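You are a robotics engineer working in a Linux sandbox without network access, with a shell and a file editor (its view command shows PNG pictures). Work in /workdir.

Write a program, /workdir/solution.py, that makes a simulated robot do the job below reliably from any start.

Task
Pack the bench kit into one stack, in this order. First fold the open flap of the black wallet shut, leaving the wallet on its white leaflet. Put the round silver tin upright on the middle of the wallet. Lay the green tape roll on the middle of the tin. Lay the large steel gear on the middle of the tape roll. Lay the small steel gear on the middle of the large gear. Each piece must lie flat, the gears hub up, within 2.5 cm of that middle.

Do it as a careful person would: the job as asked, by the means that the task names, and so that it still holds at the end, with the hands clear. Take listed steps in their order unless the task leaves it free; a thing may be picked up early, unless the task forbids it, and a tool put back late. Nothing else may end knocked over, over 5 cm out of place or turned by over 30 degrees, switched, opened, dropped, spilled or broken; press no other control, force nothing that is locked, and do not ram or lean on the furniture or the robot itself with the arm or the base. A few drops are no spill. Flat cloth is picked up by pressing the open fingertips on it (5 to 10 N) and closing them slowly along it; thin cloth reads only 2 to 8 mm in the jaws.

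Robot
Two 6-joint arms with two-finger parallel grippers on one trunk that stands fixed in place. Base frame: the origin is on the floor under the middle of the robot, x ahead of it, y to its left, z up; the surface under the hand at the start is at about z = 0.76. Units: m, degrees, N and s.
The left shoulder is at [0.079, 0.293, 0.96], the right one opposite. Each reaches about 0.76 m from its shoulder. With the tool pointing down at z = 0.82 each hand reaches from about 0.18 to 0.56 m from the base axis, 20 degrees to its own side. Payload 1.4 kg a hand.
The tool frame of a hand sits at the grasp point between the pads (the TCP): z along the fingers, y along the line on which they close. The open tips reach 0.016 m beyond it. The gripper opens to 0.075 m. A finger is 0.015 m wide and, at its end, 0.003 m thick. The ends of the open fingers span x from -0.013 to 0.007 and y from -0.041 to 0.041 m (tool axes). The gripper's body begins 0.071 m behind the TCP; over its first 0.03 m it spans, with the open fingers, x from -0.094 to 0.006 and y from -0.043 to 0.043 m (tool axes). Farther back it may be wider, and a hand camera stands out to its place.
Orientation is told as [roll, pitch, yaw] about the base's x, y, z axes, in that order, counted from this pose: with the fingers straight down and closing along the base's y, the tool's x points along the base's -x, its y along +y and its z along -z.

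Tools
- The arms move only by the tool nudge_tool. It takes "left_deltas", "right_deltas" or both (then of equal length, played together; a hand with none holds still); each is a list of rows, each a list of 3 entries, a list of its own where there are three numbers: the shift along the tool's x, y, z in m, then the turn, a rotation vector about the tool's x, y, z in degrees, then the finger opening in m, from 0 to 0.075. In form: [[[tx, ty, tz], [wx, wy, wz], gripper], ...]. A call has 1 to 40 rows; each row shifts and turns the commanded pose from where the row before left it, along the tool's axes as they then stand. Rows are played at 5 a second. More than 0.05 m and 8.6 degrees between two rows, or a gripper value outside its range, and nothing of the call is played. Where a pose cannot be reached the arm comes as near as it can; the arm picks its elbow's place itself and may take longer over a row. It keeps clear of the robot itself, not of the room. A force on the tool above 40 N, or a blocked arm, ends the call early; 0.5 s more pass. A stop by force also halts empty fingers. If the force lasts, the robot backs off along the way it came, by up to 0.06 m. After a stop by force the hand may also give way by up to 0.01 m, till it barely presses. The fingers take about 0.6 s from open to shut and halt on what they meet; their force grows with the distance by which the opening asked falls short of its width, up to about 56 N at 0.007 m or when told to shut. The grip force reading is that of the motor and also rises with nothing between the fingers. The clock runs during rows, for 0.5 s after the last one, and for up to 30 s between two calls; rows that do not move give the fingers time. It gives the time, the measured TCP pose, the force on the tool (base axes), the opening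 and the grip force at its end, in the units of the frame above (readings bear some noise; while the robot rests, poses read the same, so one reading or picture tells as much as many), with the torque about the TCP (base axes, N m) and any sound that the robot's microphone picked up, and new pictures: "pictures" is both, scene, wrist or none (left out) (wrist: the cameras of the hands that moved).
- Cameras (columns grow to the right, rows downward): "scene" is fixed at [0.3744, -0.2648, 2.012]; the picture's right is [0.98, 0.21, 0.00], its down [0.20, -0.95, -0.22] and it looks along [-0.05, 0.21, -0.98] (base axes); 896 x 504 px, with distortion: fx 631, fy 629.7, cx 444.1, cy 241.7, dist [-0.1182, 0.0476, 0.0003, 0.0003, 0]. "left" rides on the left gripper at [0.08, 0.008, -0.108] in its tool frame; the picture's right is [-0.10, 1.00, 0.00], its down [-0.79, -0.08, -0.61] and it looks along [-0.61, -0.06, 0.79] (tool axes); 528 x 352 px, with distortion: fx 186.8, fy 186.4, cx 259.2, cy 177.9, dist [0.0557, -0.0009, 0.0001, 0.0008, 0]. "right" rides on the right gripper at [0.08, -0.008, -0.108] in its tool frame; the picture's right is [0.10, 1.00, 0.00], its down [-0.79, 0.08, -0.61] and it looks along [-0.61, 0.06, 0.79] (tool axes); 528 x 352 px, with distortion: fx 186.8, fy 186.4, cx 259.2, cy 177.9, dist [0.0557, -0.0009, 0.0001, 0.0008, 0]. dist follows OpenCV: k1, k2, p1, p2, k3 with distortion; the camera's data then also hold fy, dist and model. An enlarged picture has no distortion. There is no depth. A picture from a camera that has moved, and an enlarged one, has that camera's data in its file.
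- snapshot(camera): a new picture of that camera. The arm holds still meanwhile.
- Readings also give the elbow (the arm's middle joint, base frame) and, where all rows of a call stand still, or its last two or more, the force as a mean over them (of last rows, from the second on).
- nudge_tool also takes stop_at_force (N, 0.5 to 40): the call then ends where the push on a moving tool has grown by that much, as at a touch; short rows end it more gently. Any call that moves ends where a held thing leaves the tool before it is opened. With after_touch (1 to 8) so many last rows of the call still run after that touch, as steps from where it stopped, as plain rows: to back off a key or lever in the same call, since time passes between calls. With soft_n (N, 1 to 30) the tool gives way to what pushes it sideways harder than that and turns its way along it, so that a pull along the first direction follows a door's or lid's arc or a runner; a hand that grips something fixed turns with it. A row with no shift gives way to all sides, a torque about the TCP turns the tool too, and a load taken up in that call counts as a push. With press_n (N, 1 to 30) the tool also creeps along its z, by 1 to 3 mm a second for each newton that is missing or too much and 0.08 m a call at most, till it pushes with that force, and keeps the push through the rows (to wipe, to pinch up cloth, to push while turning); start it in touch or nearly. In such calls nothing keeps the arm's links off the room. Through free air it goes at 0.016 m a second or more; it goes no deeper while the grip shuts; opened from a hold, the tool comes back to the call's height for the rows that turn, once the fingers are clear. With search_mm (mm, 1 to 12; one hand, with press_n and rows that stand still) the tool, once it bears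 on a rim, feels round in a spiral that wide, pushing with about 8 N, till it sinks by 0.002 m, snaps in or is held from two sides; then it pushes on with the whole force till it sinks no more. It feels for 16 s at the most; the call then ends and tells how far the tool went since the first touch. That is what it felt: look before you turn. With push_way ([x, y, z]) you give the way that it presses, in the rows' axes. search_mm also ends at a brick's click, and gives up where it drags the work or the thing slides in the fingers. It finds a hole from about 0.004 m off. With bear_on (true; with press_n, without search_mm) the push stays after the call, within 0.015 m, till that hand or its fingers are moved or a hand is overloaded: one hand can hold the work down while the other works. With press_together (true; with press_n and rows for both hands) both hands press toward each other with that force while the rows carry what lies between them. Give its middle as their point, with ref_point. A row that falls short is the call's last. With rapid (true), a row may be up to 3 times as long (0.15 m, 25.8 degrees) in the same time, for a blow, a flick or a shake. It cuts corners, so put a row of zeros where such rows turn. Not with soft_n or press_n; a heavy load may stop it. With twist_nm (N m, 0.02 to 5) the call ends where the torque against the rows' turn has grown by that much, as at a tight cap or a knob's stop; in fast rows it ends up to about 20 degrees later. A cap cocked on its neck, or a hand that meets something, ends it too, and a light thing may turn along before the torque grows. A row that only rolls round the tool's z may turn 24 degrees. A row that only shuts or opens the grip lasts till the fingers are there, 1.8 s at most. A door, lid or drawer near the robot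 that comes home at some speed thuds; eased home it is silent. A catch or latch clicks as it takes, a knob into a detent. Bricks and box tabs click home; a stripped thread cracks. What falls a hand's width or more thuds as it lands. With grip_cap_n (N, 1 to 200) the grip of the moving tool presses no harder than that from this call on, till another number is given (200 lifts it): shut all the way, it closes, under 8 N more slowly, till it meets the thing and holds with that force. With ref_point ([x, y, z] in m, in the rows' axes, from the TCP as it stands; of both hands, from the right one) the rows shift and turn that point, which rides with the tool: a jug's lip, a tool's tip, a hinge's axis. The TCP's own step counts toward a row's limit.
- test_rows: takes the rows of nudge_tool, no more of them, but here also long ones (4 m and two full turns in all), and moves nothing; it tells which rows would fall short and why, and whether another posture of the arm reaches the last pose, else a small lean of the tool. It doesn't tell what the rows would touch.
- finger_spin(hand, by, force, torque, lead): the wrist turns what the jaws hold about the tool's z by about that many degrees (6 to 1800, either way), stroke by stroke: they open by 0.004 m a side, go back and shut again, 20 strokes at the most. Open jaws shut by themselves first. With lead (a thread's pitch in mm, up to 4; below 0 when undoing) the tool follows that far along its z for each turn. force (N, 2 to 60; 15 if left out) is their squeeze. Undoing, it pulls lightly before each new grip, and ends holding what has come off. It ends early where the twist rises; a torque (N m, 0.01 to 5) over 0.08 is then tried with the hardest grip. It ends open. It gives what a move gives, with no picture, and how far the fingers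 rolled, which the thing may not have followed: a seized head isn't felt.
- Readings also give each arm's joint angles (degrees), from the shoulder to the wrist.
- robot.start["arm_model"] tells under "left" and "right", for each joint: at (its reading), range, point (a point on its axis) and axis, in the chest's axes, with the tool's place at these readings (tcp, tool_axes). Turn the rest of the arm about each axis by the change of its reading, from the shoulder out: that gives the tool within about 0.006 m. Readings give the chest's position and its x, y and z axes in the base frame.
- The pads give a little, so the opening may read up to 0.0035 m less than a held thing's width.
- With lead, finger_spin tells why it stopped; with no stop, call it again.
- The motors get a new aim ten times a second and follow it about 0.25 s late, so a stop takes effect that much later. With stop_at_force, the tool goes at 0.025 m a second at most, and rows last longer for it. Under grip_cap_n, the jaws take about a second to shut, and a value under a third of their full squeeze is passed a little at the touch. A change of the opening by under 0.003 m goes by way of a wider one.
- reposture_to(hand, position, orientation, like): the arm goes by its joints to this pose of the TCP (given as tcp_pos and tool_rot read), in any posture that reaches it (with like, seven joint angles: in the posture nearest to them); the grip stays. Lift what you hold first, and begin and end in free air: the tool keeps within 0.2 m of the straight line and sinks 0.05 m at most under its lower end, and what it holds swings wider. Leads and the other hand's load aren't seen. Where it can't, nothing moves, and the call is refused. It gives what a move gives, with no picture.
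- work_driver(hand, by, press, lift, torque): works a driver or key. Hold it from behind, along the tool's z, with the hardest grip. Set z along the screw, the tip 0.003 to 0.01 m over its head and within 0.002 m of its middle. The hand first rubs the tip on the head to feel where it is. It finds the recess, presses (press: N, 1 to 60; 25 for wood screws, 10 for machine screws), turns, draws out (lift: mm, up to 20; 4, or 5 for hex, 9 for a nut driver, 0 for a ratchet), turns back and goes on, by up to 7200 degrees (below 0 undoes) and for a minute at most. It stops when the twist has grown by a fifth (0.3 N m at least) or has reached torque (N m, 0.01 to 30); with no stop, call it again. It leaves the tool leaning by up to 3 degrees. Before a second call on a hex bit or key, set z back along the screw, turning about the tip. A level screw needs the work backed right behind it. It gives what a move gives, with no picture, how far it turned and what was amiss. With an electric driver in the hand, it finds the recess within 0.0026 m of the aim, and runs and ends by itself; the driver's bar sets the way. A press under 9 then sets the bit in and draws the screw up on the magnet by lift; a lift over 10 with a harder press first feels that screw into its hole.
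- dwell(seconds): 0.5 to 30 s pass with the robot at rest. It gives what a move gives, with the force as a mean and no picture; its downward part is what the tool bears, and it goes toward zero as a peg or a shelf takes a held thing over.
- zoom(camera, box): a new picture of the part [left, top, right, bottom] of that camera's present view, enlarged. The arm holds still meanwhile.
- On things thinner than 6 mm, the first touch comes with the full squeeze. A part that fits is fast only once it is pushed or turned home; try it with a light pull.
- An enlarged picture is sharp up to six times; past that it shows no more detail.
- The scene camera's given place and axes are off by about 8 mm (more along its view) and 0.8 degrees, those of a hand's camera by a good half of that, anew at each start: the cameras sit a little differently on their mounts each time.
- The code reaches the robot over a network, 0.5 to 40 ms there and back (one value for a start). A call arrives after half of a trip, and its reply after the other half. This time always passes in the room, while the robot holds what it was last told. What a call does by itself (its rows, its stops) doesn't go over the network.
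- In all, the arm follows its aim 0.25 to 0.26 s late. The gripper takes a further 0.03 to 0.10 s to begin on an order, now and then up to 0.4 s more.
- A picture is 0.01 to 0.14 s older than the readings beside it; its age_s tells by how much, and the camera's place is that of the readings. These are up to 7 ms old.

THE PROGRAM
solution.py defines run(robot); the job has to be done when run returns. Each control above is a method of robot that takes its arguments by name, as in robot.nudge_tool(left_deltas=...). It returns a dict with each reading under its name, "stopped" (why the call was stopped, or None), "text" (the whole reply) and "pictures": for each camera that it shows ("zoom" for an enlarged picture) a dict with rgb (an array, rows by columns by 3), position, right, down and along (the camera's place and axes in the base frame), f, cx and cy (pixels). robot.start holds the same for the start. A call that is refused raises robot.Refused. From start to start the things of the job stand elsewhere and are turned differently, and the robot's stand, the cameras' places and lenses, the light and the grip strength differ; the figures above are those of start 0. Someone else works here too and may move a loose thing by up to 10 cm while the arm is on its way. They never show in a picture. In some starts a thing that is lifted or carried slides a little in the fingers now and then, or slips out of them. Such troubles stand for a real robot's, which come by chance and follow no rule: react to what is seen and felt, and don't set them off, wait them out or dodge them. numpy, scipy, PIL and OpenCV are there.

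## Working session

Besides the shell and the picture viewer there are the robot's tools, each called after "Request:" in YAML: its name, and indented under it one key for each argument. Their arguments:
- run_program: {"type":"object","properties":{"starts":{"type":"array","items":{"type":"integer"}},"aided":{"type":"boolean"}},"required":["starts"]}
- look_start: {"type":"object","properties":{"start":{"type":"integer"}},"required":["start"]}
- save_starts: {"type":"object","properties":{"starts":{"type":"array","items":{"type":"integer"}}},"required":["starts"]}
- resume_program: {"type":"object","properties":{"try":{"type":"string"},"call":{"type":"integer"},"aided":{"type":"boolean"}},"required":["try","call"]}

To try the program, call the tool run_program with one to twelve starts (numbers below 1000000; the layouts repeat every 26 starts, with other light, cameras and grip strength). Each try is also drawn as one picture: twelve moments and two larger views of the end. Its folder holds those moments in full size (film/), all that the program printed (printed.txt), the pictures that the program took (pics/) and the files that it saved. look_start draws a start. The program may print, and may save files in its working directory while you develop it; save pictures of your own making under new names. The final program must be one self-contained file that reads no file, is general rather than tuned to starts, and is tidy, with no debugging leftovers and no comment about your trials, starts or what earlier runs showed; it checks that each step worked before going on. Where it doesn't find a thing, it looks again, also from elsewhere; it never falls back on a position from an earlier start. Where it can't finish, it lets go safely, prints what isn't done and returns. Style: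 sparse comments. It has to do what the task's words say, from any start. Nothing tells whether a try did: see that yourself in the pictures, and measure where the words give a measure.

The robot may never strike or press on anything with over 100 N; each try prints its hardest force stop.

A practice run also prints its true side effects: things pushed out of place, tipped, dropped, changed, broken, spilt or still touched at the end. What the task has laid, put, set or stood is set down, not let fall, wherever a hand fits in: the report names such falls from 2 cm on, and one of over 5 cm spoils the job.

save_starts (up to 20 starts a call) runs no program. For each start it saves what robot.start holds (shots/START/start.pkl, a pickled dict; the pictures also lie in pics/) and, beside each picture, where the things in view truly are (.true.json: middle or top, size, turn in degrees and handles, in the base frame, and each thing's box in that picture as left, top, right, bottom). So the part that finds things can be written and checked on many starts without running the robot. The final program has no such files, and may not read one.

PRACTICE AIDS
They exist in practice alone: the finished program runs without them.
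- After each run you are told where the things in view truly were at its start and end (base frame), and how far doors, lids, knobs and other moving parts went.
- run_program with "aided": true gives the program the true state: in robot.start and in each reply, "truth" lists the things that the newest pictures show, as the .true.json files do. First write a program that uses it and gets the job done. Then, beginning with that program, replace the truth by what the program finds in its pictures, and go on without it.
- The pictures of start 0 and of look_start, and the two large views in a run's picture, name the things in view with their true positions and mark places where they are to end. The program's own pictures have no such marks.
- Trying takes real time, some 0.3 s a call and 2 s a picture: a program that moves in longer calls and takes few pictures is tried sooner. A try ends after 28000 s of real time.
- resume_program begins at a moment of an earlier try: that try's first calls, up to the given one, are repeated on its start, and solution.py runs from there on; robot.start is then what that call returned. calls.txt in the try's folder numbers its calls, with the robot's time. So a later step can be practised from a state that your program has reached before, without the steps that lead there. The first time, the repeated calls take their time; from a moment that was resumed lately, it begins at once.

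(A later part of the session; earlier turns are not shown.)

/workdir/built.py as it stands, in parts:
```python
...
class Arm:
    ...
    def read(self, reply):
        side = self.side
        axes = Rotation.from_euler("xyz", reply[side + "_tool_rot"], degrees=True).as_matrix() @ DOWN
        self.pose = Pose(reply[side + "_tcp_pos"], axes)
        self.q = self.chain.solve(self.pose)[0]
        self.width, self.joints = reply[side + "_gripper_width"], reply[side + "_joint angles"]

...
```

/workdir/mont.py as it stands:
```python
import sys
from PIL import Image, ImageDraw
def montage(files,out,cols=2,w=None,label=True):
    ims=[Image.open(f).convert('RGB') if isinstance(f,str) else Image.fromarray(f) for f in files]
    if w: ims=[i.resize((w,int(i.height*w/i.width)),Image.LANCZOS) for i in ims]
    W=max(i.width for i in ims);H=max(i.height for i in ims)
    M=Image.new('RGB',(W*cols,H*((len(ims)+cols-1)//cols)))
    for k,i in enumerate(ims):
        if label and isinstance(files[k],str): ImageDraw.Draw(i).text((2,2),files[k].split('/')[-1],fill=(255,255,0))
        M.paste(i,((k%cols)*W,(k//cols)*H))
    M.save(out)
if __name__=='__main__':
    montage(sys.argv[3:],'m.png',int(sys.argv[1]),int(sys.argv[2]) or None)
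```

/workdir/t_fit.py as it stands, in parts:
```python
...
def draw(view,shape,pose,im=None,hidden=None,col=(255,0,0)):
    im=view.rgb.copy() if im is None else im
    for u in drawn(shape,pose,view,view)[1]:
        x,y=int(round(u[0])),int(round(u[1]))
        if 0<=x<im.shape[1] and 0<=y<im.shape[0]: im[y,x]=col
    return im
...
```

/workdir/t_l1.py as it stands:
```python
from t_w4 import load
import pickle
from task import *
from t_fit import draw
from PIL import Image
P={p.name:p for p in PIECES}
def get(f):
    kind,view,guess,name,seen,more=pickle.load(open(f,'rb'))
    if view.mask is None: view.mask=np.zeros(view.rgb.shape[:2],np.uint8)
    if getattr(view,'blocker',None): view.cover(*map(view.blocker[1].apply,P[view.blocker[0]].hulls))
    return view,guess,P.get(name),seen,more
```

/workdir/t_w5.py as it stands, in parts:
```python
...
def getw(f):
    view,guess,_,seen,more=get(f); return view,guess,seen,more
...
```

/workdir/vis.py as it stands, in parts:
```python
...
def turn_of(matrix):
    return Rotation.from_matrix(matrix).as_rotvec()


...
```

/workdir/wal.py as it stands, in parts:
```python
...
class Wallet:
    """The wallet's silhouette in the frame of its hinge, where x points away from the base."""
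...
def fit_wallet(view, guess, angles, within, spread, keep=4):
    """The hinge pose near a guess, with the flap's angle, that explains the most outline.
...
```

```bash
cd /workdir/runs/036_start122 && python3 ../../mont.py 3 440 d02_hand.jpg d03_hand.jpg d04_hand.jpg d05_peekoutside.jpg d06_peekunder.jpg d07_peekleave.jpg d30_piece.jpg d31_piece.jpg d35_piece.jpg; sed -n 12,60p log.txt | cut -c1-150
```

```text
wallet left 0.893 off [-14.  -10.8  12.9] angle 151.7 skew [ 1.2 -2.1 -0.3]
drift left [-8.9 -8.1  0. ]
         move [-0.4  0.7 -1.4] [ 0.3 -0.4  1.4]  lag [-0.18  0.91  0.04 -0.22] lead [-0.2   0.92  0.34 -0.2 ] room 42
         move [ 0.3 -0.3 -1.5] [ 0.2 -0.3  1.9]  lag [-0.08  0.77 -0.64  0.12] lead [-0.11  0.94 -0.34 -0.2 ] room 42
         move [-0.2  0.5 -1.5] [ 0.3 -0.5  2.4]  lag [-0.08  0.79 -0.33  0.21] lead [-0.12  0.96  0.02 -0.02] room 42
         move [-1.1  0.2 -3.1] [ 0.7 -0.5  3.5]  lag [ 0.09  0.73 -0.91  0.35] lead [ 0.03  0.97 -0.2  -0.2 ] room 42
         move [-1.2 -1.4  1.9] [ 1.1 -0.1  2.9]  lag [ 0.07  0.83  0.41 -0.58] lead [ 0.2   0.97  0.34 -0.2 ] room 51
         nudge [-0.1  0.1 -0.3] [ 1.2 -0.1  3. ]  lag [-0.25  0.96  0.34 -0.48] lead [-0.2   0.97  1.11 -1.28] room 52
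         nudge [ 0.2  0.9 -1.5] [ 1.1 -0.4  3.5]  lag [-0.14  0.82  0.27 -0.33] lead [-0.16  1.    1.   -1.19] room 53
         nudge [-0.3 -0.8  0.4] [ 1.1 -0.4  3.5] c lag [ 0.14  0.96  0.08 -0.04] lead [ 0.2   0.97  0.94 -1.11] room 54
         nudge [0.8 0.5 1.6] [ 1.1 -0.4  3.5] c lag [-0.12  1.07  0.21 -0.21] lead [-0.2   1.08  0.72 -0.81] room 54
         nudge [ 1.7 -2.   5.1] [ 1.1 -0.4  3.5] c lag [ 0.11  1.41  0.51 -0.27] lead [ 0.2   1.2   0.84 -0.98] room 55
      stall 21.6(-0.3) 6.5(-1.5) 0.4(0.4) -3.0(1.6) -2.9(5.1) -3.2(3.7) [ 1.9 -2.8]
pinned [ 1.8 -3.1 -3.4] [-5.9  3.1  4.6]
viewpoint 3.64 [-157.   72.   64.] [22.  7.  0.]
         move [0.3 0.  0.1] [-0.1 -0.  -0. ]  lag [ 0.12  0.5  -0.05 -0.04] lead [ 0.2   0.49  0.   -0.2 ] room 16
         move [-0.4 -0.  -0. ] [ 0. -0. -0.]  lag [-0.23  0.5  -0.26  0.06] lead [-0.2   0.52 -0.34  0.2 ] room 16
         move [ 0.5 -0.1  0.2] [-0.1  0.  -0.1]  lag [-0.02  0.63 -0.24  0.01] lead [-0.2   0.55 -0.12 -0.2 ] room 16
         move [-1.9  0.5 -1.9] [ 0.5 -0.1  0.5]  lag [-0.04  0.32  0.44 -0.63] lead [ 0.2   0.55  0.34 -0.2 ] room 16
wallet right 0.713 off [-36.9   1.2  14.7] angle 130.0 skew [ 3.8 -8.   3. ]
         move [-0.1 -0.8 -1.2] [0.6 0.1 1. ]  lag [-0.15  0.57  0.32 -0.43] lead [-0.2   0.67  0.34 -0.2 ] room 37
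         nudge [-0.3  0.6 -1.5] [0.6 0.1 1. ] c lag [ 0.1   0.44  0.27 -0.24] lead [ 0.2   0.67  0.56 -0.69] room 37
      lower -1.5(-1.5) [-0.3  0.6]
         move [-0.9  0.8 -1.3] [0.6 0.1 1. ] c lag [-0.39  0.55 -0.43 -0.39] lead [-0.2   0.69 -0.34 -0.2 ] room 37
         move [-1.7 -0.  -2.9] [0.6 0.1 1. ] c lag [-0.4   0.52 -0.64 -0.35] lead [-0.2   0.71 -0.34 -0.2 ] room 37
         move [-1.1 -0.4 -2.9] [0.6 0.1 1. ] c lag [-0.3   0.47 -0.72 -0.01] lead [-0.2   0.72 -0.34 -0.2 ] room 37
         move [-2.6 -0.9 -5.1] [0.6 0.1 1. ] c lag [-0.33  0.47 -1.05  0.25] lead [-0.2   0.73 -0.34  0.01] room 37
under [-2.6 -0.9 -5.1] [-4.7 -1.6  0.3]
         move [-0.9  0.3 -1.2] [0.6 0.1 1. ] c lag [ 0.04 -0.81 -0.66  0.39] lead [ 0.2  -0.74 -0.34  0.2 ] room 37
         move [-0.2  1.  -0.2] [0.6 0.1 1. ] c lag [ 0.06 -0.83 -0.47  0.33] lead [ 0.2  -0.74 -0.34  0.2 ] room 36
         move [-0.1  0.6 -0.4] [0.6 0.1 1. ] c lag [ 0.12 -0.82 -0.62  0.59] lead [ 0.2  -0.75 -0.34  0.2 ] room 35
         move [-0.1  0.5  0.1] [0.6 0.1 1. ] c lag [ 0.11 -0.45 -0.9   1.05] lead [ 0.2  -0.49 -0.34  0.2 ] room 35
         move [ 0.1  0.3 -2.3] [0.6 0.1 1. ] c lag [ 0.16  0.44 -0.4   0.27] lead [ 0.2   0.77 -0.34  0.2 ] room 34
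         move [-0.2  0.6 -2.4] [0.6 0.1 1. ] c lag [ 0.1   0.47 -0.53  0.42] lead [ 0.2   0.78 -0.34  0.2 ] room 33
         move [-0.5  0.6 -2.5] [0.6 0.1 1. ] c lag [ 0.08  0.52 -0.61  0.46] lead [ 0.2   0.79 -0.34  0.2 ] room 32
         move [-1.1  0.4 -2. ] [0.6 0.1 1. ] c lag [ 0.09  0.75 -0.89  0.63] lead [ 0.2   0.8  -0.34  0.2 ] room 31
         move [-0.2  0.4 -2.5] [0.6 0.1 1. ] c lag [ 0.15  0.54 -0.58  0.45] lead [ 0.2   0.81 -0.34  0.2 ] room 30
         move [-0.3  0.4 -2.3] [0.6 0.1 1. ] c lag [ 0.15  0.58 -0.56  0.41] lead [ 0.2   0.82 -0.34  0.2 ] room 29
         move [-1.1  0.7 -3. ] [0.6 0.1 1. ] c lag [ 0.09  0.61 -0.69  0.42] lead [ 0.2   0.83 -0.34  0.2 ] room 28
         move [ 1.1 -0.1  3.1] [ 1.1 -0.4  3.5] c lag [ 0.24 -0.84 -0.8   0.72] lead [ 0.2  -0.97 -0.34  0.2 ] room 51
         move [-1.1 -0.5 -3.6] [0.6 0.1 1. ] c lag [ 0.25  0.64 -0.67 -0.19] lead [ 0.2   0.84 -0.34 -0.2 ] room 28
         move [-2.1 -1.  -5. ] [0.6 0.1 1. ] c lag [ 0.24  0.63 -0.69 -0.54] lead [ 0.2   0.85 -0.34 -0.2 ] room 27
         move [-1.4  0.1 -3.9] [0.6 0.1 1. ] c lag [ 0.18  0.56 -0.52 -0.35] lead [ 0.2   0.86 -0.34 -0.2 ] room 27
         move [-2.  -0.6 -4.6] [0.6 0.1 1. ] c lag [ 0.19  0.65 -0.74 -0.33] lead [ 0.2   0.87 -0.34 -0.2 ] room 26
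         move [-1.3 -0.3 -3.6] [0.6 0.1 1. ] c lag [ 0.23  0.64 -0.53 -0.38] lead [ 0.2   0.87 -0.34 -0.2 ] room 26
         move [1.  0.6 3.1] [0.6 0.1 1. ] c lag [-0.21 -0.63  0.11  0.74] lead [-0.2  -0.85  0.34  0.2 ] room 27
scene wallet 1.0 [ 0.592 -0.055  0.771] yaw -86.4 angle 128.2
         move [-1.1  0.7  0.9] [ 0.4 -0.2 -0.3]  lag [-0.13  1.41 -1.08  0.36] lead [-0.01  0.89 -0.34 -0.05] room 13
         move [-2.6 -2.2 -3. ] [1.3 0.5 0.8]  lag [-0.14  0.87 -0.65 -0.39] lead [-0.2   0.97 -0.34  0.2 ] room 6
```

View /workdir/runs/036_start122/m.png

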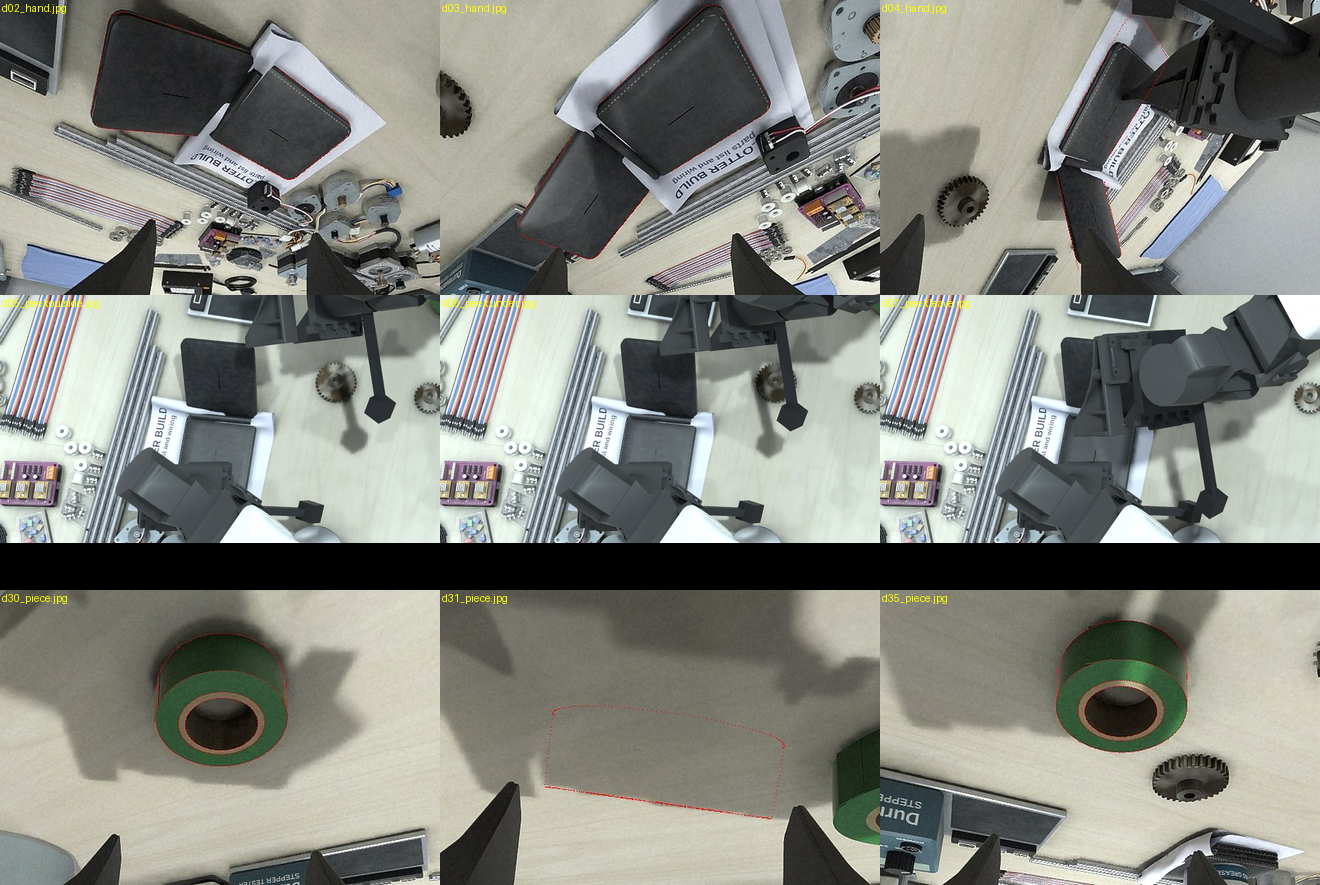

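```bash
cd /workdir && cat wal.py srch.py; cat t_regw.py t_w5.py
```

```text
from vis import *

LENGTH, HALF_WIDTH, THICK = 0.108, 0.044, 0.0095
PIVOT = 0.011
MIDDLE = np.array([-0.055, 0, THICK])


def flap_frame(angle):
    """The flap's frame in the hinge's: x from the hinge to the free edge, z out of the outer face."""
    return Pose([0, 0, 0], turn([0, np.radians(angle), 0]) @ np.diag([-1, -1, 1]))


def slab_rim(corner=0.01):
    a = np.linspace(0, np.pi / 2, 5)
    arc = np.c_[LENGTH - corner + corner * np.sin(a), HALF_WIDTH - corner + corner * np.cos(a), 0 * a]
    half = np.vstack([[0.014, HALF_WIDTH, 0], arc])
    return polyline(np.vstack([half, half[::-1] * [1, -1, 1]]), 0.0015)


def through_slab(points, eye, slack):
    ray = np.where(np.abs(eye - points) < 1e-9, 1e-9, eye - points)
    low, high = np.array([0, -HALF_WIDTH, 0]), np.array([LENGTH, HALF_WIDTH, THICK])
    t0, t1 = (low - slack - points) / ray, (high + slack - points) / ray
    return np.minimum(np.maximum(t0, t1).min(1), 1) > np.maximum(np.minimum(t0, t1).max(1), 0)


class Wallet:
    """The wallet's silhouette in the frame of its hinge, where x points away from the base."""
    rim = slab_rim()
    face = np.array([[r, y, THICK / 2] for r in np.linspace(0.028, 0.098, 10) for y in np.linspace(-0.035, 0.035, 10)])

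    def __init__(self, angle):
        self.angle = angle
        self.bend(0)

    def bend(self, by):
        self.angle = float(np.clip(self.angle + by, 0, 175))
        self.slabs = [Pose([0, 0, -THICK], flap_frame(0).axes), flap_frame(self.angle)]

    @staticmethod
    def swings(points):
        return (points[:, 2] > 0) | (points[:, 0] > 0.005)

    def outline(self, eye):
        parts = []
        for slab, other, slack in ((*self.slabs, 0.0005), (*self.slabs[::-1], -0.0005)):
            local = slab.local(eye)
            facing = (np.cross(UP, self.rim[:, 3:]) * (local - self.rim[:, :3])).sum(1) > 0
            upper = facing != (local[2] > THICK / 2)
            points = slab.apply(self.rim[:, :3] + np.where(upper, THICK - 0.001, 0.001)[:, None] * UP)
            ways = self.rim[:, 3:] @ slab.axes.T * np.sign(local[2] - THICK / 2)
            apart = ~through_slab(other.local(points + 10 * (points - eye)), other.local(eye), slack)
            shown = np.cumsum(np.linalg.norm(np.cross(ways, unit(points - eye)), axis=1))
            parts.append(np.hstack([points, ways])[apart & (np.diff(np.floor(shown), prepend=0) > 0)])
        return np.vstack(parts)


def brightness(view, uv):
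    return np.log(sample(view.rgb, uv).mean(-1) + 8)


def rate_wallet(shape, pose, view, bare):
    """Score a fit by its edges and, if it is bare, its dark inside; the merit also counts the outline's length."""
    _, uv, normal = drawn(shape, pose, view, view)
    keep = view.inside(uv, 6)
    faces = view.project(pose.apply(np.vstack([slab.apply(shape.face) for slab in shape.slabs])))
    faces = faces[view.inside(faces) & bare]
    pose.angle, pose.merit = shape.angle, 0.0
    if keep.sum() < 30:
        pose.score = 0.0
        return pose
    step = normal[keep] * max(2.0, 0.002 / view.pixel(pose.pos))
    inner, outer = (brightness(view, uv[keep] + k * step) for k in (1, -1))
    pale = (brightness(view, faces) > np.percentile(outer, 75) - 0.3).mean() if len(faces) else 0.0
    pose.score = (pose.score + np.clip((outer - inner) / 0.4, -1, 1).mean()) / 2 - pale
    pose.merit = max(pose.score - 0.45, 0.01 * pose.score) * keep.sum() / 160
    return pose


def unshadowed(view, guess):
    """The view with the brown shadows on the bench lightened, so that they do not pass for grey leather."""
    colour = blur(np.log(view.rgb + np.float32(6)), 1.4)
    warmth = colour[..., 0] - colour[..., 2]
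    uv = view.project(guess.apply(Wallet(0).slabs[0].apply(Wallet.face)))
    uv = uv[view.inside(uv)]
    if len(uv) < 20:
        return view
    light = sample(colour.mean(2), uv)
    own = np.median(sample(warmth, uv)[light <= np.median(light)])
    view = copy(view)
    lift = np.clip((warmth - own - 0.055) / 0.12, 0, 1)[..., None]
    view.rgb = (view.rgb + lift * np.maximum(3 * np.exp(light.min()) + 20 - view.rgb, 0)).clip(0, 255).astype(np.uint8)
    view.edges = edge_field(view.rgb)
    return view


def fit_wallet(view, guess, angles, within, spread, keep=4):
    """The hinge pose near a guess, with the flap's angle, that explains the most outline.

    A single angle is taken as known, and things may then lie on the wallet.
    """
    bare = len(angles) > 1
    view, spread = (unshadowed(view, guess), spread) if bare else (view, spread[:6])
    sight, level = unit(guess.pos - view.pos), spread[2] < 0.003
    plan = Plan(view, guess.pos, within + (0.14 if level else 0.18), 0.0015, UP if level else -sight)
    field = blur(plan.edges(), 1.0)
    found = []
    depths = [0] if level else np.linspace(-0.014, 0.014, 3) if bare or within < 0.01 else np.linspace(-0.033, 0.033, 7)
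    for angle, roll, depth in product(angles, (0, -0.07, 0.07), depths):
        shape, pose = Wallet(angle), Pose(guess.pos + depth * plan.normal, turn(roll * plan.normal) @ guess.axes)
        length = view.inside(drawn(shape, pose, view, view)[1]).sum()
        for value, match in matches(shape, pose, plan, field, within, 1 if level and len(angles) > 3 else 3, 3):
            pan = righting(sight, unit(match.pos - view.pos)) * (0 if level else 0.7)
            found.append((value * length ** 0.7, angle, Pose(match.pos, turn(pan) @ pose.axes)))
    found.sort(key=lambda item: -item[0])
    starts = found[:keep]
    for group in range(6):
        starts += [item for item in found[keep:] if item[1] // 30 == group][:1 + keep // 10]
    fits = [rate_wallet(Wallet(0), Pose(guess.pos, guess.axes), view, bare)] * (not starts)
    for _, angle, pose in starts:
        shape = Wallet(angle)
        pose = refine(shape, pose, view, guess, spread, (5, 4, 3, 2.5, 2, 1.5, 1.2, 1, 0.8))
        fits.append(rate_wallet(shape, pose, view, bare))
    return max(fits, key=lambda pose: pose.merit)


def paperiness(rgb, view):
    """From 0 to 1: how much a colour is bluer than the wooden bench without being much darker."""
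    colour = np.log((rgb + 8.0) / view.tint).astype(np.float32)
    return np.clip(np.minimum((colour[..., 2] - colour[..., 0]) / 0.14, (colour[..., 0] + 0.45) / 0.2), 0, 1)


def wallet_guesses(view, count=6):
    """Hinge poses of the wallet-sized dark patches with a paper-white surround, all ways round."""
    plan = Plan(view, np.array([0.5, 0.0, TABLE + PIVOT]), 0.66, 0.003)
    paper = paperiness(plan.rgb, view)
    light = np.log(np.where(plan.valid, plan.rgb.mean(2) + 8, view.tint.mean())).astype(np.float32)
    x, y = np.meshgrid(*[np.arange(-28, 29) * plan.step] * 2)
    fits, yaws = [], np.radians(np.arange(0, 180, 7.5))
    for yaw in yaws:
        along, across = x * np.cos(yaw) + y * np.sin(yaw), y * np.cos(yaw) - x * np.sin(yaw)
        inner = (np.abs(along) < 0.053) & (np.abs(across) < 0.042)
        rim = (np.abs(along) < 0.063) & (np.abs(across) < 0.053) & ~inner
        inner, rim = (mask / np.float32(mask.sum()) for mask in (inner, rim))
        fits.append(np.clip(cv2.filter2D(light, -1, rim - inner), 0, 0.8) * (0.2 + cv2.filter2D(paper, -1, rim)))
    best, guesses = np.argmax(fits, 0), []
    for _, cell in peaks(np.max(fits, 0), count, 8):
        for yaw in yaws[best[cell[1], cell[0]]] + np.arange(4) * np.pi / 2:
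            axes = turn(yaw * UP)
            guesses.append(Pose(np.r_[plan.origin + cell * plan.step, TABLE + PIVOT] + 0.053 * axes[:, 0], axes))
    return guesses


def on_paper(pose, view):
    """How much the ground beside the base looks like the leaflet, which stands well out on one side."""
    strips = np.array([[[x, y, -0.009] for x in np.arange(-0.1, -0.015, 0.003)] for y in (0.051, 0.062, 0.072, 0.082)])
    sides = [paperiness(sample(view.rgb, view.project(pose.apply(strips * [1, side, 1]))), view) for side in (-1, 1)]
    return float(np.mean([side[0] for side in sides]) + max(side[1:].mean() for side in sides)) / 2
from vis import *
from scipy.ndimage import gaussian_filter1d


class Rim:
    """The circles that a piece shows from straight above."""

    def __init__(self, piece):
        radii = [piece.radius - 0.002, 0.004] if piece.teeth else [piece.radius]
        self.lines = np.vstack([circle(radius, piece.face) for radius in radii])

    def outline(self, eye):
        return self.lines


def toothiness(piece, pose, view):
    """How purely the brightness round the rim swings at the pitch of the gear's teeth, from 0 to 1."""
    a = np.linspace(0, 2 * np.pi, 8 * piece.teeth, endpoint=False)
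    rim = np.c_[np.cos(a), np.sin(a), 0 * a] * (piece.radius - 0.0016) + piece.face * UP
    shifts = np.array([[x, y, 0] for x in range(-2, 3) for y in range(-2, 3)]) * 0.0007
    light = np.log(sample(view.rgb, view.project(pose.apply(rim + shifts[:, None]))).mean(2) + 16)
    light -= gaussian_filter1d(light, 8, mode="wrap")
    swing = np.abs(gaussian_filter1d(light * np.exp(1j * piece.teeth * a), 12, mode="wrap"))
    return float((swing ** 2 * 2 / (gaussian_filter1d(light ** 2, 12, mode="wrap") + 0.001)).mean(1).max())


def is_green(pose, view):
    uv = view.project(pose.apply(circle(0.026, TAPE.face)[:, :3]))
    red, green, blue = (np.median(sample(view.rgb, uv), 0) + 8.0) / view.tint
    return green > 1.15 * max(red, blue)


def sightings(piece, view, centre, half, count=3):
    """The likeliest poses of an upright piece in a square about the centre, the best first."""
    plan = Plan(view, centre + piece.face * UP, half, 0.0013 if piece.teeth else 0.001)
    fit, first = match_map(Rim(piece), Pose(centre), plan, blur(plan.edges(1.2), 0.7))
    poses = [Pose(centre + [*(first + cell * plan.step), 0]) for _, cell in peaks(fit, 60, 4)]
    if piece.teeth:
        for pose in poses:
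            pose.score = toothiness(piece, pose, view)
        for pose in sorted(poses, key=lambda pose: -pose.score)[:count + 1]:
            fitted = locate(piece, view, pose, 0.006, 0.01, 0.006, keep=3)
            teeth = toothiness(piece, fitted, view)
            if teeth > pose.score:
                pose.pos, pose.score = fitted.pos, teeth
    else:
        poses = [pose for pose in poses if is_green(pose, view) == (piece is TAPE)]
        poses = [locate(piece, view, pose, 0.005, 0.01, 0.006, keep=2) for pose in poses[:count]]
    return sorted(poses, key=lambda pose: -pose.score)[:count]
import sys,glob,time
from t_w5 import *
for d in sorted(sum([glob.glob(f'runs/{r}') for r in sys.argv[1:]],[])):
    n=0; last=None
    for f in sorted(glob.glob(d+'/r*_hand.pkl'),key=lambda f:int(f.split('/r')[-1].split('_')[0])):
        view,guess,seen,(angles,within)=getw(f)
        if last is not None and np.linalg.norm(seen.pos-last)<0.003 and within>0.01: continue
        last=seen.pos
        new=fit_wallet(view,guess,angles,within,*((HAND_SPREAD, 60) if within > 0.01 else (AGAIN_SPREAD, 8))); n+=1
        if np.linalg.norm(new.pos-seen.pos)>0.003 or abs(new.score-seen.score)>0.05 or abs(new.angle-seen.angle)>3:
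            print(f[5:],len(angles),within,'old %.2f %.0f'%(seen.score,seen.angle),((seen.pos-guess.pos)*1e3).round(1),'new %.2f %.0f'%(new.score,new.angle),((new.pos-guess.pos)*1e3).round(1),flush=True)
    print(d,n,flush=True)
from t_l1 import *
import wal,sys,time
def getw(f):
    view,guess,_,seen,more=get(f); return view,guess,seen,more
if __name__=='__main__':
  view,guess,seen,(angles,within)=getw('runs/035_start10/r11_hand.pkl')
  print(angles,within, view.pos, view.depth(guess.pos))
  ims=[]
  for ang in (angles,[0,1],[0]):
    t=time.time(); b=fit_wallet(view,guess,ang,within,HAND_SPREAD,60)
    print(len(ang),round(b.score,2),round(b.merit,2),((b.pos-guess.pos)*1e3).round(1),round(b.angle,1),np.degrees(turn_of(b.axes@guess.axes.T)).round(1),round(time.time()-t,1))
    ims.append(draw(view,Wallet(b.angle),b))
  sh=Wallet(0); c=refine(sh,b,view,guess,HAND_SPREAD,(2,1.5,1,.8)); rate_wallet(sh,c,unshadowed(view,guess),True); print(c.score,c.merit,c.angle,(c.pos-guess.pos)*1e3)
  ims.append(draw(view,Wallet(0),guess))
  Image.fromarray(np.vstack([np.hstack(ims[:2]),np.hstack(ims[2:])])).save('m.png')
```

```bash
cd /workdir && cat > t_near.py <<'EOF'
import sys,glob,time
from t_w5 import *
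import eyes
rows=[]
for d in sorted(sum([glob.glob(f'runs/{r}') for r in sys.argv[1:]],[])):
    for f in sorted(glob.glob(d+'/r*_hand.pkl'),key=lambda f:int(f.split('/r')[-1].split('_')[0])):
        try: view,guess,seen,(angles,within)=getw(f)
        except Exception as e: continue
        if within!=0.045: continue
        print(f[5:].ljust(30),'%.2f'%seen.score,'ang %.0f d %+.1f'%(angles[1],seen.angle-angles[1]),((seen.pos-guess.pos)*1e3).round(0),np.degrees(turn_of(seen.axes@guess.axes.T)).round(1),flush=True)
EOF
python3 t_near.py '03[2-9]_*'
```

```text
032_start0/r04_hand.pkl        0.85 ang 151 d -1.2 [-4.  6. -6.] [1.9 0.5 0.4]
032_start2/r04_hand.pkl        0.87 ang 151 d -2.2 [-0. -9. 10.] [-1.2 -0.2  3.2]
032_start3/r04_hand.pkl        0.74 ang 150 d -0.9 [2. 2. 5.] [ 1.7 -3.2 -0.5]
032_start8/r04_hand.pkl        0.70 ang 149 d +2.9 [-12.  11.   2.] [0.6 3.6 0.2]
033_start11/r04_hand.pkl       0.92 ang 151 d -0.8 [-11.  -3.  -3.] [1.5 3.4 1.3]
033_start16/r04_hand.pkl       0.90 ang 151 d -8.3 [-3. 10. -4.] [1.4 1.7 2.2]
033_start22/r04_hand.pkl       0.88 ang 150 d +0.1 [ -3.  -7. -15.] [-2.7  3.3 -1. ]
033_start3/r04_hand.pkl        0.70 ang 150 d -2.5 [9. 0. 1.] [ 2.3 -0.6 -0.9]
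033_start4/r03_hand.pkl        0.85 ang 151 d -1.1 [ 4. -7.  6.] [-1.6 -3.1  6.1]
033_start5/r04_hand.pkl        0.88 ang 152 d -1.0 [ 10. -17. -13.] [-0.7  2.8 -3.3]
034_start1/r04_hand.pkl        0.82 ang 151 d +0.4 [ -1. -12.   3.] [-1.6  1.  -1.9]
034_start10/r04_hand.pkl       0.77 ang 150 d -8.3 [ -3.  -8. -17.] [-4.7  1.9  4.4]
034_start11/r04_hand.pkl       0.85 ang 151 d -1.2 [-10.   4. -15.] [2.3 2.9 2.1]
034_start12/r04_hand.pkl       0.79 ang 149 d +0.5 [ 5. -9. 15.] [ 0.6 -2.6  1.5]
034_start13/r10_hand.pkl       0.92 ang 151 d +0.4 [-23. -20.  -9.] [-4.1  7.2  1.2]
034_start13/r16_hand.pkl       0.85 ang 107 d +1.9 [-17.  14. -21.] [0.5 6.  7. ]
034_start9/r04_hand.pkl        0.89 ang 127 d +4.4 [11. -5. -7.] [-4.  -2.8  2. ]
035_start1/r04_hand.pkl        0.87 ang 151 d -2.3 [ 5. -8. -1.] [0.1 0.8 0.3]
035_start10/r04_hand.pkl       0.86 ang 149 d -9.0 [ -1.  -1. -21.] [-4.8  4.   3.5]
035_start13/r04_hand.pkl       0.93 ang 151 d -0.2 [-16. -14. -12.] [-3.   7.3  2.8]
035_start14/r03_hand.pkl       0.91 ang 151 d -0.8 [ 7. -9. 29.] [-0.8 -4.4  0.3]
035_start15/r04_hand.pkl       0.86 ang 151 d -1.5 [-12.  -8. -12.] [3.4 2.5 0.2]
035_start18/r04_hand.pkl       0.91 ang 151 d -5.8 [ -2. -10. -12.] [-2.8  3.6 -1.2]
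035_start19/r04_hand.pkl       0.89 ang 155 d -5.7 [12.  8. -2.] [-0.1 -0.1  2.6]
035_start21/r03_hand.pkl       0.92 ang 149 d -3.4 [  5.   5. -19.] [ 3.5 -0.   1.7]
036_start107/r04_hand.pkl      0.71 ang 151 d +1.1 [4. 6. 1.] [1.9 0.  2.3]
036_start108/r03_hand.pkl      0.82 ang 150 d +3.4 [12. -6. 16.] [ 0.8 -7.2  2.7]
036_start110/r03_hand.pkl      0.97 ang 153 d -3.0 [-20.   1. -12.] [ 1.   2.8 -2.6]
036_start110/r08_hand.pkl      0.95 ang 122 d -2.7 [-11.   5.  -7.] [ 3.8  0.3 -2.6]
036_start112/r04_hand.pkl      0.71 ang 148 d +3.3 [-8. 26. 10.] [1.2 3.6 3.1]
036_start114/r04_hand.pkl      0.88 ang 149 d -0.5 [ -8.  10. -13.] [-3.4  4.3  2.9]
036_start122/r04_hand.pkl      0.71 ang 151 d -21.3 [-37.   1.  15.] [-3.8  8.  -3. ]
036_start122/r11_hand.pkl      0.80 ang 129 d +1.7 [-16.  -7. -12.] [-2.9  6.9 -2.8]
036_start124/r03_hand.pkl      0.88 ang 150 d +1.2 [  3.   2. -24.] [-3.2  0.2  1.2]
036_start124/r07_hand.pkl      0.88 ang 149 d -3.1 [  7.  -2. -23.] [-2.7  0.2 -0.7]
036_start127/r04_hand.pkl      0.89 ang 152 d -2.5 [12. 16. -9.] [ 1.  -1.3  3.2]
036_start128/r03_hand.pkl      0.88 ang 149 d -1.9 [ -1.  -5. -12.] [-0.8  3.1  6.4]
036_start129/r03_hand.pkl      0.92 ang 152 d +2.0 [  5.   4. -14.] [ 0.5  2.2 -0.1]
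```

```bash
cd /workdir && python3 - <<'EOF'
s=open('wal.py').read()
s=s.replace('''    return max(fits, key=lambda pose: pose.merit)


def paperiness''','''    return max(fits, key=lambda pose: pose.merit - 0.05 * max(0, min(angles) - pose.angle, pose.angle - max(angles)))


def paperiness''')
open('wal.py','w').write(s)
EOF
cat > t_one.py <<'EOF'
from t_w5 import *
ims=[]
for f in sys.argv[1:]:
    view,guess,seen,(angles,within)=getw('runs/'+f+'_hand.pkl')
    t=time.time();b=fit_wallet(view,guess,angles,within,HAND_SPREAD,60)
    print(f,'old %.2f %.2f %.0f'%(seen.score,seen.merit,seen.angle),((seen.pos-guess.pos)*1e3).round(0),'new',round(b.score,2),round(b.merit,2),((b.pos-guess.pos)*1e3).round(1),round(b.angle,1),np.degrees(turn_of(b.axes@guess.axes.T)).round(1),round(time.time()-t,1))
    ims.append(draw(view,Wallet(b.angle),b))
ims+=[0*ims[0]]*(len(ims)%2)
Image.fromarray(np.vstack([np.hstack(ims[i:i+2]) for i in range(0,len(ims),2)])).save('m.png')
EOF
python3 t_one.py 036_start122/r04 035_start10/r04 033_start16/r04 036_start112/r04 035_start18/r04 036_start107/r04
```

```text
036_start122/r04 old 0.71 0.43 130 [-37.   1.  15.] new 0.42 0.01 [ -6.4 -10.9  -6.8] 154.8 [-2.7  3.9 -0.6] 1.5
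035_start10/r04 old 0.86 0.69 140 [ -1.  -1. -21.] new 0.86 0.69 [ -1.   -0.8 -21.4] 140.2 [-4.8  4.   3.5] 1.6
033_start16/r04 old 0.90 0.79 143 [-3. 10. -4.] new 0.9 0.79 [-2.5 10.4 -4.1] 143.3 [1.4 1.7 2.2] 1.5
036_start112/r04 old 0.71 0.42 152 [-8. 26. 10.] new 0.71 0.42 [-8.  26.2 10.5] 151.6 [1.2 3.6 3.1] 1.5
035_start18/r04 old 0.91 0.81 145 [ -2. -10. -12.] new 0.91 0.81 [ -2.1  -9.6 -12. ] 145.1 [-2.8  3.6 -1.2] 1.5
036_start107/r04 old 0.71 0.42 152 [4. 6. 1.] new 0.71 0.42 [4.3 5.5 0.7] 152.0 [1.9 0.  2.3] 1.5
```

View /workdir/m.png

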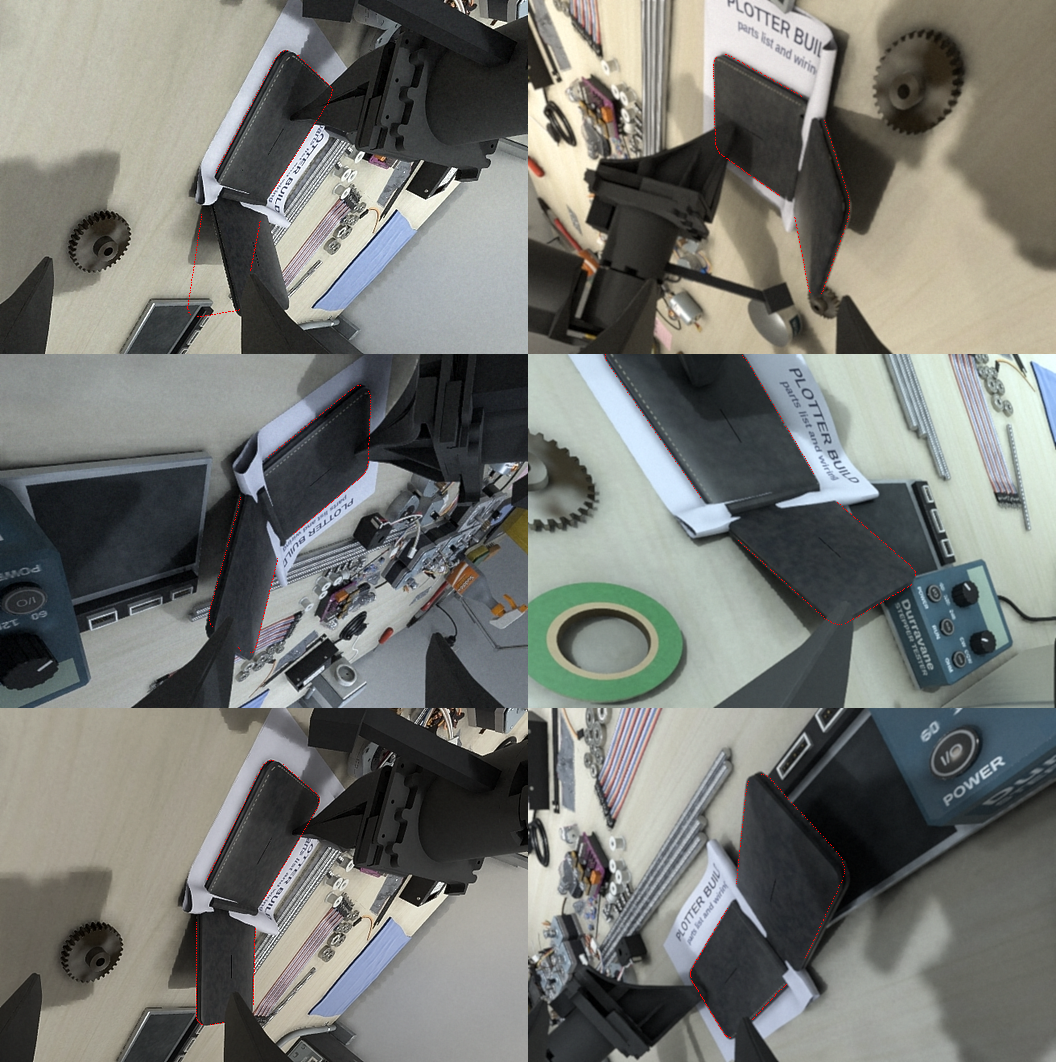

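```bash
cd /workdir && python3 - <<'EOF'
s=open('wal.py').read()
s=s.replace(" - 0.05 * max(0, min(angles) - pose.angle, pose.angle - max(angles)))",")")
open('wal.py','w').write(s)
EOF
cat > t_near2.py <<'EOF'
import sys,glob,time
from t_w5 import *
for d in sorted(sum([glob.glob(f'runs/{r}') for r in sys.argv[1:]],[])):
    for f in sorted(glob.glob(d+'/r*_hand.pkl'),key=lambda f:int(f.split('/r')[-1].split('_')[0])):
        try: view,guess,seen,(angles,within)=getw(f)
        except Exception as e: continue
        if within!=0.045: continue
        t=time.time();b=fit_wallet(view,guess,angles[1]+np.arange(-28,8,7),within,HAND_SPREAD,60)
        if np.linalg.norm(b.pos-seen.pos)>0.002 or abs(b.angle-seen.angle)>2:
            print(f[5:].ljust(30),'%.2f %.2f'%(seen.score,seen.merit),'ang %.0f d %+.1f'%(angles[1],seen.angle-angles[1]),((seen.pos-guess.pos)*1e3).round(0),'new %.2f %.2f %+.1f'%(b.score,b.merit,b.angle-angles[1]),((b.pos-guess.pos)*1e3).round(0),np.degrees(turn_of(b.axes@guess.axes.T)).round(1),round(time.time()-t,1),flush=True)
            Image.fromarray(draw(view,Wallet(b.angle),b)).save('m.png')
EOF
python3 t_near2.py '03[2-9]_*'
```

```text
033_start16/r04_hand.pkl       0.90 0.79 ang 151 d -8.3 [-3. 10. -4.] new 0.91 0.81 -8.1 [-4.  8. -3.] [0.9 1.8 1.8] 1.7
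036_start122/r04_hand.pkl      0.71 0.43 ang 151 d -21.3 [-37.   1.  15.] new 0.90 0.79 -23.9 [  4.  -9. -14.] [-3.5  2.3 -1.6] 1.6
```

```bash
cd /workdir && for r in 112 114 124 107; do grep -B9 -A7 "heard: thud" runs/036_start$r/log.txt | cut -c1-100; echo; done; grep -c thud runs/03[2-5]_*/log.txt | tr '\n' ' '
```

```text
         move [-0.9  0.8 -0.8] [0.7 0.1 0.9]  lag [ 0.15  0.67 -0.33 -0.03] lead [ 0.2   0.85 -0.34 
         move [-0.3 -1.5 -1. ] [0.8 0.6 1.3]  lag [-0.09  0.97 -0.25 -0.01] lead [-0.2   0.88  0.34 
         move [-1.4 -0.2  0.1] [1.3 0.7 1.2]  lag [ 0.19  0.98 -0.1  -0.27] lead [ 0.2   0.88  0.34 
         move [ 0.3 -1.2  0.4] [1.3 0.7 1.2] c lag [-0.02  0.84  0.21 -0.44] lead [-0.16  0.88  0.34
         move [-0.4 -1.6  0. ] [1.3 0.7 1.2] c lag [ 0.33  0.93 -0.   -0.4 ] lead [ 0.2   0.88  0.34
         move [-1.  -1.9 -0.5] [1.3 0.7 1.2] c lag [ 0.33  0.92 -0.13 -0.37] lead [ 0.2   0.88  0.34
         move [-0.7 -1.4 -0.1] [1.3 0.7 1.2] c lag [ 0.26  0.85  0.11 -0.54] lead [ 0.2   0.88  0.34
         move [-0.2 -0.4  0.3] [1.3 0.7 1.2] c lag [ 0.21  0.76  0.36 -0.59] lead [ 0.2   0.89  0.34
         move [-0.5 -1.1 -1.2] [1.3 0.7 1.2] c lag [ 0.21  0.56  0.38 -0.62] lead [ 0.2   0.89  0.34
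         TEXT heard: thud
         nudge [-1.2 -1.8 -3.9] [1.3 0.7 1.2] c lag [ 0.34  0.54  0.52 -0.87] lead [ 0.21  0.89  1.1
         nudge [3.7 1.9 4.4] [1.3 0.7 1.2] c lag [ 0.29  1.32 -0.38 -0.94] lead [ 0.35  0.9  -0.34 -
      stall -3.9(-3.9) -4.5(4.4) -5.4(3.1) -6.0(3.4) [3.6 1.3]
pressed [ 3.6  1.3 -6. ] [-2.9 -0.9  5.5]
         move [ 2.  -0.2  3.2] [0.6 0.8 0.1]  lag [-0.01 -0.5  -0.6   0.37] lead [-0.2  -0.9  -0.34 
scene wallet 0.983 [ 0.481 -0.139  0.771] yaw -81.6 angle 0.0
         move [ 0.7 -0.1 -2.3] [-0.2  0.   0.8]  lag [-0.18  0.17  0.16 -0.16] lead [-0.2   0.81 -0.

         move [-1.4 -0.4 -0.7] [1.2 0.2 2.1]  lag [-0.24  0.93  0.01 -0.31] lead [-0.2   0.99  0.34 
         move [ 0.5 -0.6  0.5] [1.2 0.2 2.1] c lag [-0.14  0.26  1.56 -1.49] lead [-0.2   0.99  0.34
         move [-2.1 -2.5 -4.8] [1.2 0.2 2.1] c lag [-0.13  0.34  0.36 -0.85] lead [-0.2   1.    0.34
         move [-1.1 -0.4 -1.6] [1.2 0.2 2.1] c lag [-0.02  0.41  0.2  -1.05] lead [-0.01  1.01 -0.34
         move [-2.5 -2.9 -3. ] [1.2 0.2 2.1] c lag [-0.11  0.47  0.58 -1.29] lead [-0.2   1.01  0.34
         move [-2.   1.4 -0.4] [1.2 0.2 2.1] c lag [-0.02  0.84  0.27 -0.56] lead [ 0.2   1.02  0.34
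         move [-2.4 -1.6 -2.3] [1.2 0.2 2.1] c lag [-0.19  0.51  0.65 -1.2 ] lead [-0.2   1.02  0.34
         nudge [4.9 1.7 2.6] [1.2 0.2 2.1] c lag [-0.04  1.03 -0.48 -0.21] lead [-0.09  1.03 -0.34 -
         nudge [2.9 2.6 5.4] [1.2 0.2 2.1] c lag [ 0.05 -0.99  1.09 -1.04] lead [ 0.2  -1.03  0.52 -
         TEXT heard: thud
         nudge [2.6 0.6 5.2] [1.2 0.2 2.1] c lag [-0.15  0.37  0.69 -0.41] lead [-0.2   0.22  0.34 -
      stall 2.6(2.6) 3.0(5.4) -2.1(-1.1) -1.9(5.2) -2.3(3.6) -2.4(3.9) [2.8 0.6]
pressed [ 2.8  0.6 -2.4] [-0.4  0.2  5.3]
         move [0.7 0.5 0.6] [0.9 0.1 1.9]  lag [-0.22 -1.28 -0.14  0.05] lead [-0.2  -1.03 -0.34  0.
scene wallet 0.976 [ 0.503 -0.053  0.771] yaw -165.5 angle 0.168
         move [ 0.7  0.7 15.2] [-0.2 -0.2 -2.1]  lag [-0.2   0.43  1.27 -0.25] lead [-0.2  -0.9   0.
         move [-0.7 -0.5 -4.5] [-0.2 -0.2 -2.1] c lag [-0.19  0.54  0.48 -0.44] lead [-0.2   0.9   0

         move [-0.8  1.2 -2.5] [ 1.2 -0.6  2.4]  lag [-0.13  1.11 -1.21  0.47] lead [-0.2   0.98 -0.
         move [ 1.2 -3.5  2.3] [0.8 0.6 1.6]  lag [-0.14  0.88 -0.3   0.15] lead [ 0.2   1.   -0.34 
         move [-1.2  0.5 -1.9] [1.2 0.4 2.3]  lag [-0.35  1.01 -0.39  0.28] lead [-0.2   1.    0.34 
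         move [ 0.1 -0.3  0.9] [1.2 0.4 2.3] c lag [-0.34  0.75  0.72 -0.77] lead [-0.2   1.    0.34
         move [-0.5  0.6  0.7] [1.2 0.4 2.3] c lag [-0.29 -1.16  0.64 -0.97] lead [-0.18 -0.99  0.34
         move [ 0.7 -0.5  5. ] [1.2 0.4 2.3] c lag [-0.03 -0.59  0.1  -0.11] lead [-0.   -0.99  0.34
         move [ 0.3 -1.5  3. ] [1.2 0.4 2.3] c lag [-0.08  1.08  0.29 -0.18] lead [ 0.2   0.98  0.34
         move [-1.4  0.8 -0.8] [1.2 0.4 2.3] c lag [-0.23  1.02 -0.31  0.06] lead [-0.2   0.98  0.34
         move [-0.7 -0.5  0.8] [1.2 0.4 2.3] c lag [-0.04  0.98  0.09 -0.19] lead [ 0.2   0.98  0.34
         TEXT heard: thud
         nudge [3.1 0.1 5.9] [1.2 0.4 2.3] c lag [-0.14  1.42  0.24  0.01] lead [-0.2   1.03  0.58 -
      stall 5.9(5.9) 5.1(3.2) [3.3 0.4]
pressed [3.3 0.4 5.1] [-4.2  1.7  4. ]
         move [2.4 1.3 4.1] [ 0.3 -0.   0.9]  lag [-0.05 -0.65 -0.84  0.92] lead [-0.2  -0.98 -0.34 
scene wallet 0.988 [0.656 0.014 0.771] yaw -22.3 angle 2.6
         move [-0.4  0.9 -0.8] [ 0.1 -0.3  0.3]  lag [ 0.27  1.21 -0.98  0.47] lead [ 0.2   0.94 -0.
         move [-1.6 -0.5  1.7] [ 0.7 -0.1 -0.3]  lag [ 0.12 -0.63  0.15 -0.43] lead [ 0.2  -0.94  0.

         move [-0.3  0.9 -1.8] [0.5 0.5 2.4]  lag [ 0.23  0.94 -0.95  0.59] lead [ 0.2   0.99 -0.34 
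         move [-0.9  0.3 -1.3] [0.9 0.4 2.8]  lag [-0.14  1.06 -0.75  0.43] lead [-0.01  1.01  0.06 
         move [-0.4 -0.4  0.3] [1.  0.5 2.7]  lag [-0.18  0.75  0.57 -0.8 ] lead [-0.2   1.01  0.34 
         move [-1.6  0.5 -2.6] [1.  0.5 2.7] c lag [-0.1   0.75 -0.16  0.03] lead [ 0.05  1.01  0.34
         move [-1.1  0.7  1. ] [1.  0.5 2.7] c lag [ 0.08  1.07 -0.02 -0.23] lead [ 0.2   1.01  0.34
         move [-1.1 -0.4  0.3] [1.  0.5 2.7] c lag [ 0.15  1.07 -0.12 -0.22] lead [ 0.2   1.01  0.34
         move [-1.4 -1.  -1.3] [1.  0.5 2.7] c lag [ 0.21  0.92 -0.12 -0.26] lead [ 0.2   1.01  0.34
         move [-0.5 -0.7  0.4] [1.  0.5 2.7] c lag [ 0.22  1.05 -0.12 -0.09] lead [ 0.2   1.01  0.34
         move [-0.2 -0.2  1.5] [1.  0.5 2.7] c lag [ 0.17  1.08  0.02 -0.16] lead [ 0.2   1.01  0.34
         TEXT heard: thud
         nudge [4.2 2.1 9.4] [1.  0.5 2.7] c lag [0.19 1.74 0.21 0.38] lead [ 0.2   1.08  0.69 -0.83
      stall 9.4(9.4) [4.2 2.1]
pressed [4.2 2.1 9.4] [-0.9 -0.9  2.5]
         move [ 3.1 -0.9  5.9] [-0.1  0.8  0.7]  lag [-0.02 -0.8  -0.24  0.26] lead [-0.2  -1.02 -0.
scene wallet 0.906 [ 0.631 -0.073  0.771] yaw -78.2 angle 32.6
         move [ 0.2 -0.4 -2.5] [-0.1  0.1  0.9]  lag [ 0.22  0.99 -0.94  0.57] lead [ 0.2   0.96 -0.
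         move [-0.7  0.3  3. ] [ 0.2  0.  -0.2]  lag [ 0.15 -0.85  0.64 -0.6 ] lead [ 0.2  -0.96  0.

runs/032_start0/log.txt:1 runs/032_start2/log.txt:1 runs/032_start3/log.txt:1 runs/032_start8/log.txt:1 runs/033_start11/log.txt:1 runs/033_start16/log.txt:1 runs/033_start22/log.txt:1 runs/033_start3/log.txt:1 runs/033_start4/log.txt:1 runs/033_start5/log.txt:1 runs/034_start1/log.txt:1 runs/034_start10/log.txt:1 runs/034_start11/log.txt:1 runs/034_start12/log.txt:1 runs/034_start13/log.txt:0 runs/034_start9/log.txt:1 runs/035_start1/log.txt:1 runs/035_start10/log.txt:1 runs/035_start13/log.txt:1 runs/035_start14/log.txt:2 runs/035_start15/log.txt:1 runs/035_start18/log.txt:1 runs/035_start19/log.txt:1 runs/035_start21/log.txt:1 
```

```bash
cd /workdir && grep -vE "^\s+(move|nudge|lower)" runs/036_start107/log.txt | sed -n 8,24p | cut -c1-140; cd runs/036_start107; python3 ../../mont.py 3 440 d08*.jpg d09*.jpg d10*.jpg d11*.jpg d12*.jpg d13*.jpg
```

```text
pinned [ 1.9 -0.8 -4. ] [-9.4  2.9  2.9]
viewpoint 4.26 [-41.  18. 110.] [-11.   0.  -0.]
wallet right 0.706 off [4.3 5.5 0.7] angle 152.0 skew [-1.9 -0.  -2.3]
under [-1.1  0.9 -1. ] [-2.8  0.1  2.3]
scene wallet 0.961 [ 0.629 -0.074  0.771] yaw -75.9 angle 18.7
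wallet right 0.996 off [-4.   3.9  9.4] angle 19.5 skew [-0.1  3.1  2.2]
         TEXT heard: thud
      stall 9.4(9.4) [4.2 2.1]
pressed [4.2 2.1 9.4] [-0.9 -0.9  2.5]
scene wallet 0.906 [ 0.631 -0.073  0.771] yaw -78.2 angle 32.6
wallet right 0.999 off [-6.2  0.6 10.1] angle 0.0 skew [-1.2  1.3  1.2]
drift right [-9.5 -1.1  0. ]
dragged [-2.2 -4.9  0. ] 0.72
scene wallet 0.949 [ 0.631 -0.073  0.771] yaw -77.9 angle 0.0
found green tape roll [ 0.415 -0.167  0.761] 0.96
found large gear [ 0.554 -0.263  0.76 ] 0.708
found small gear [0.465 0.023 0.76 ] 0.637
```

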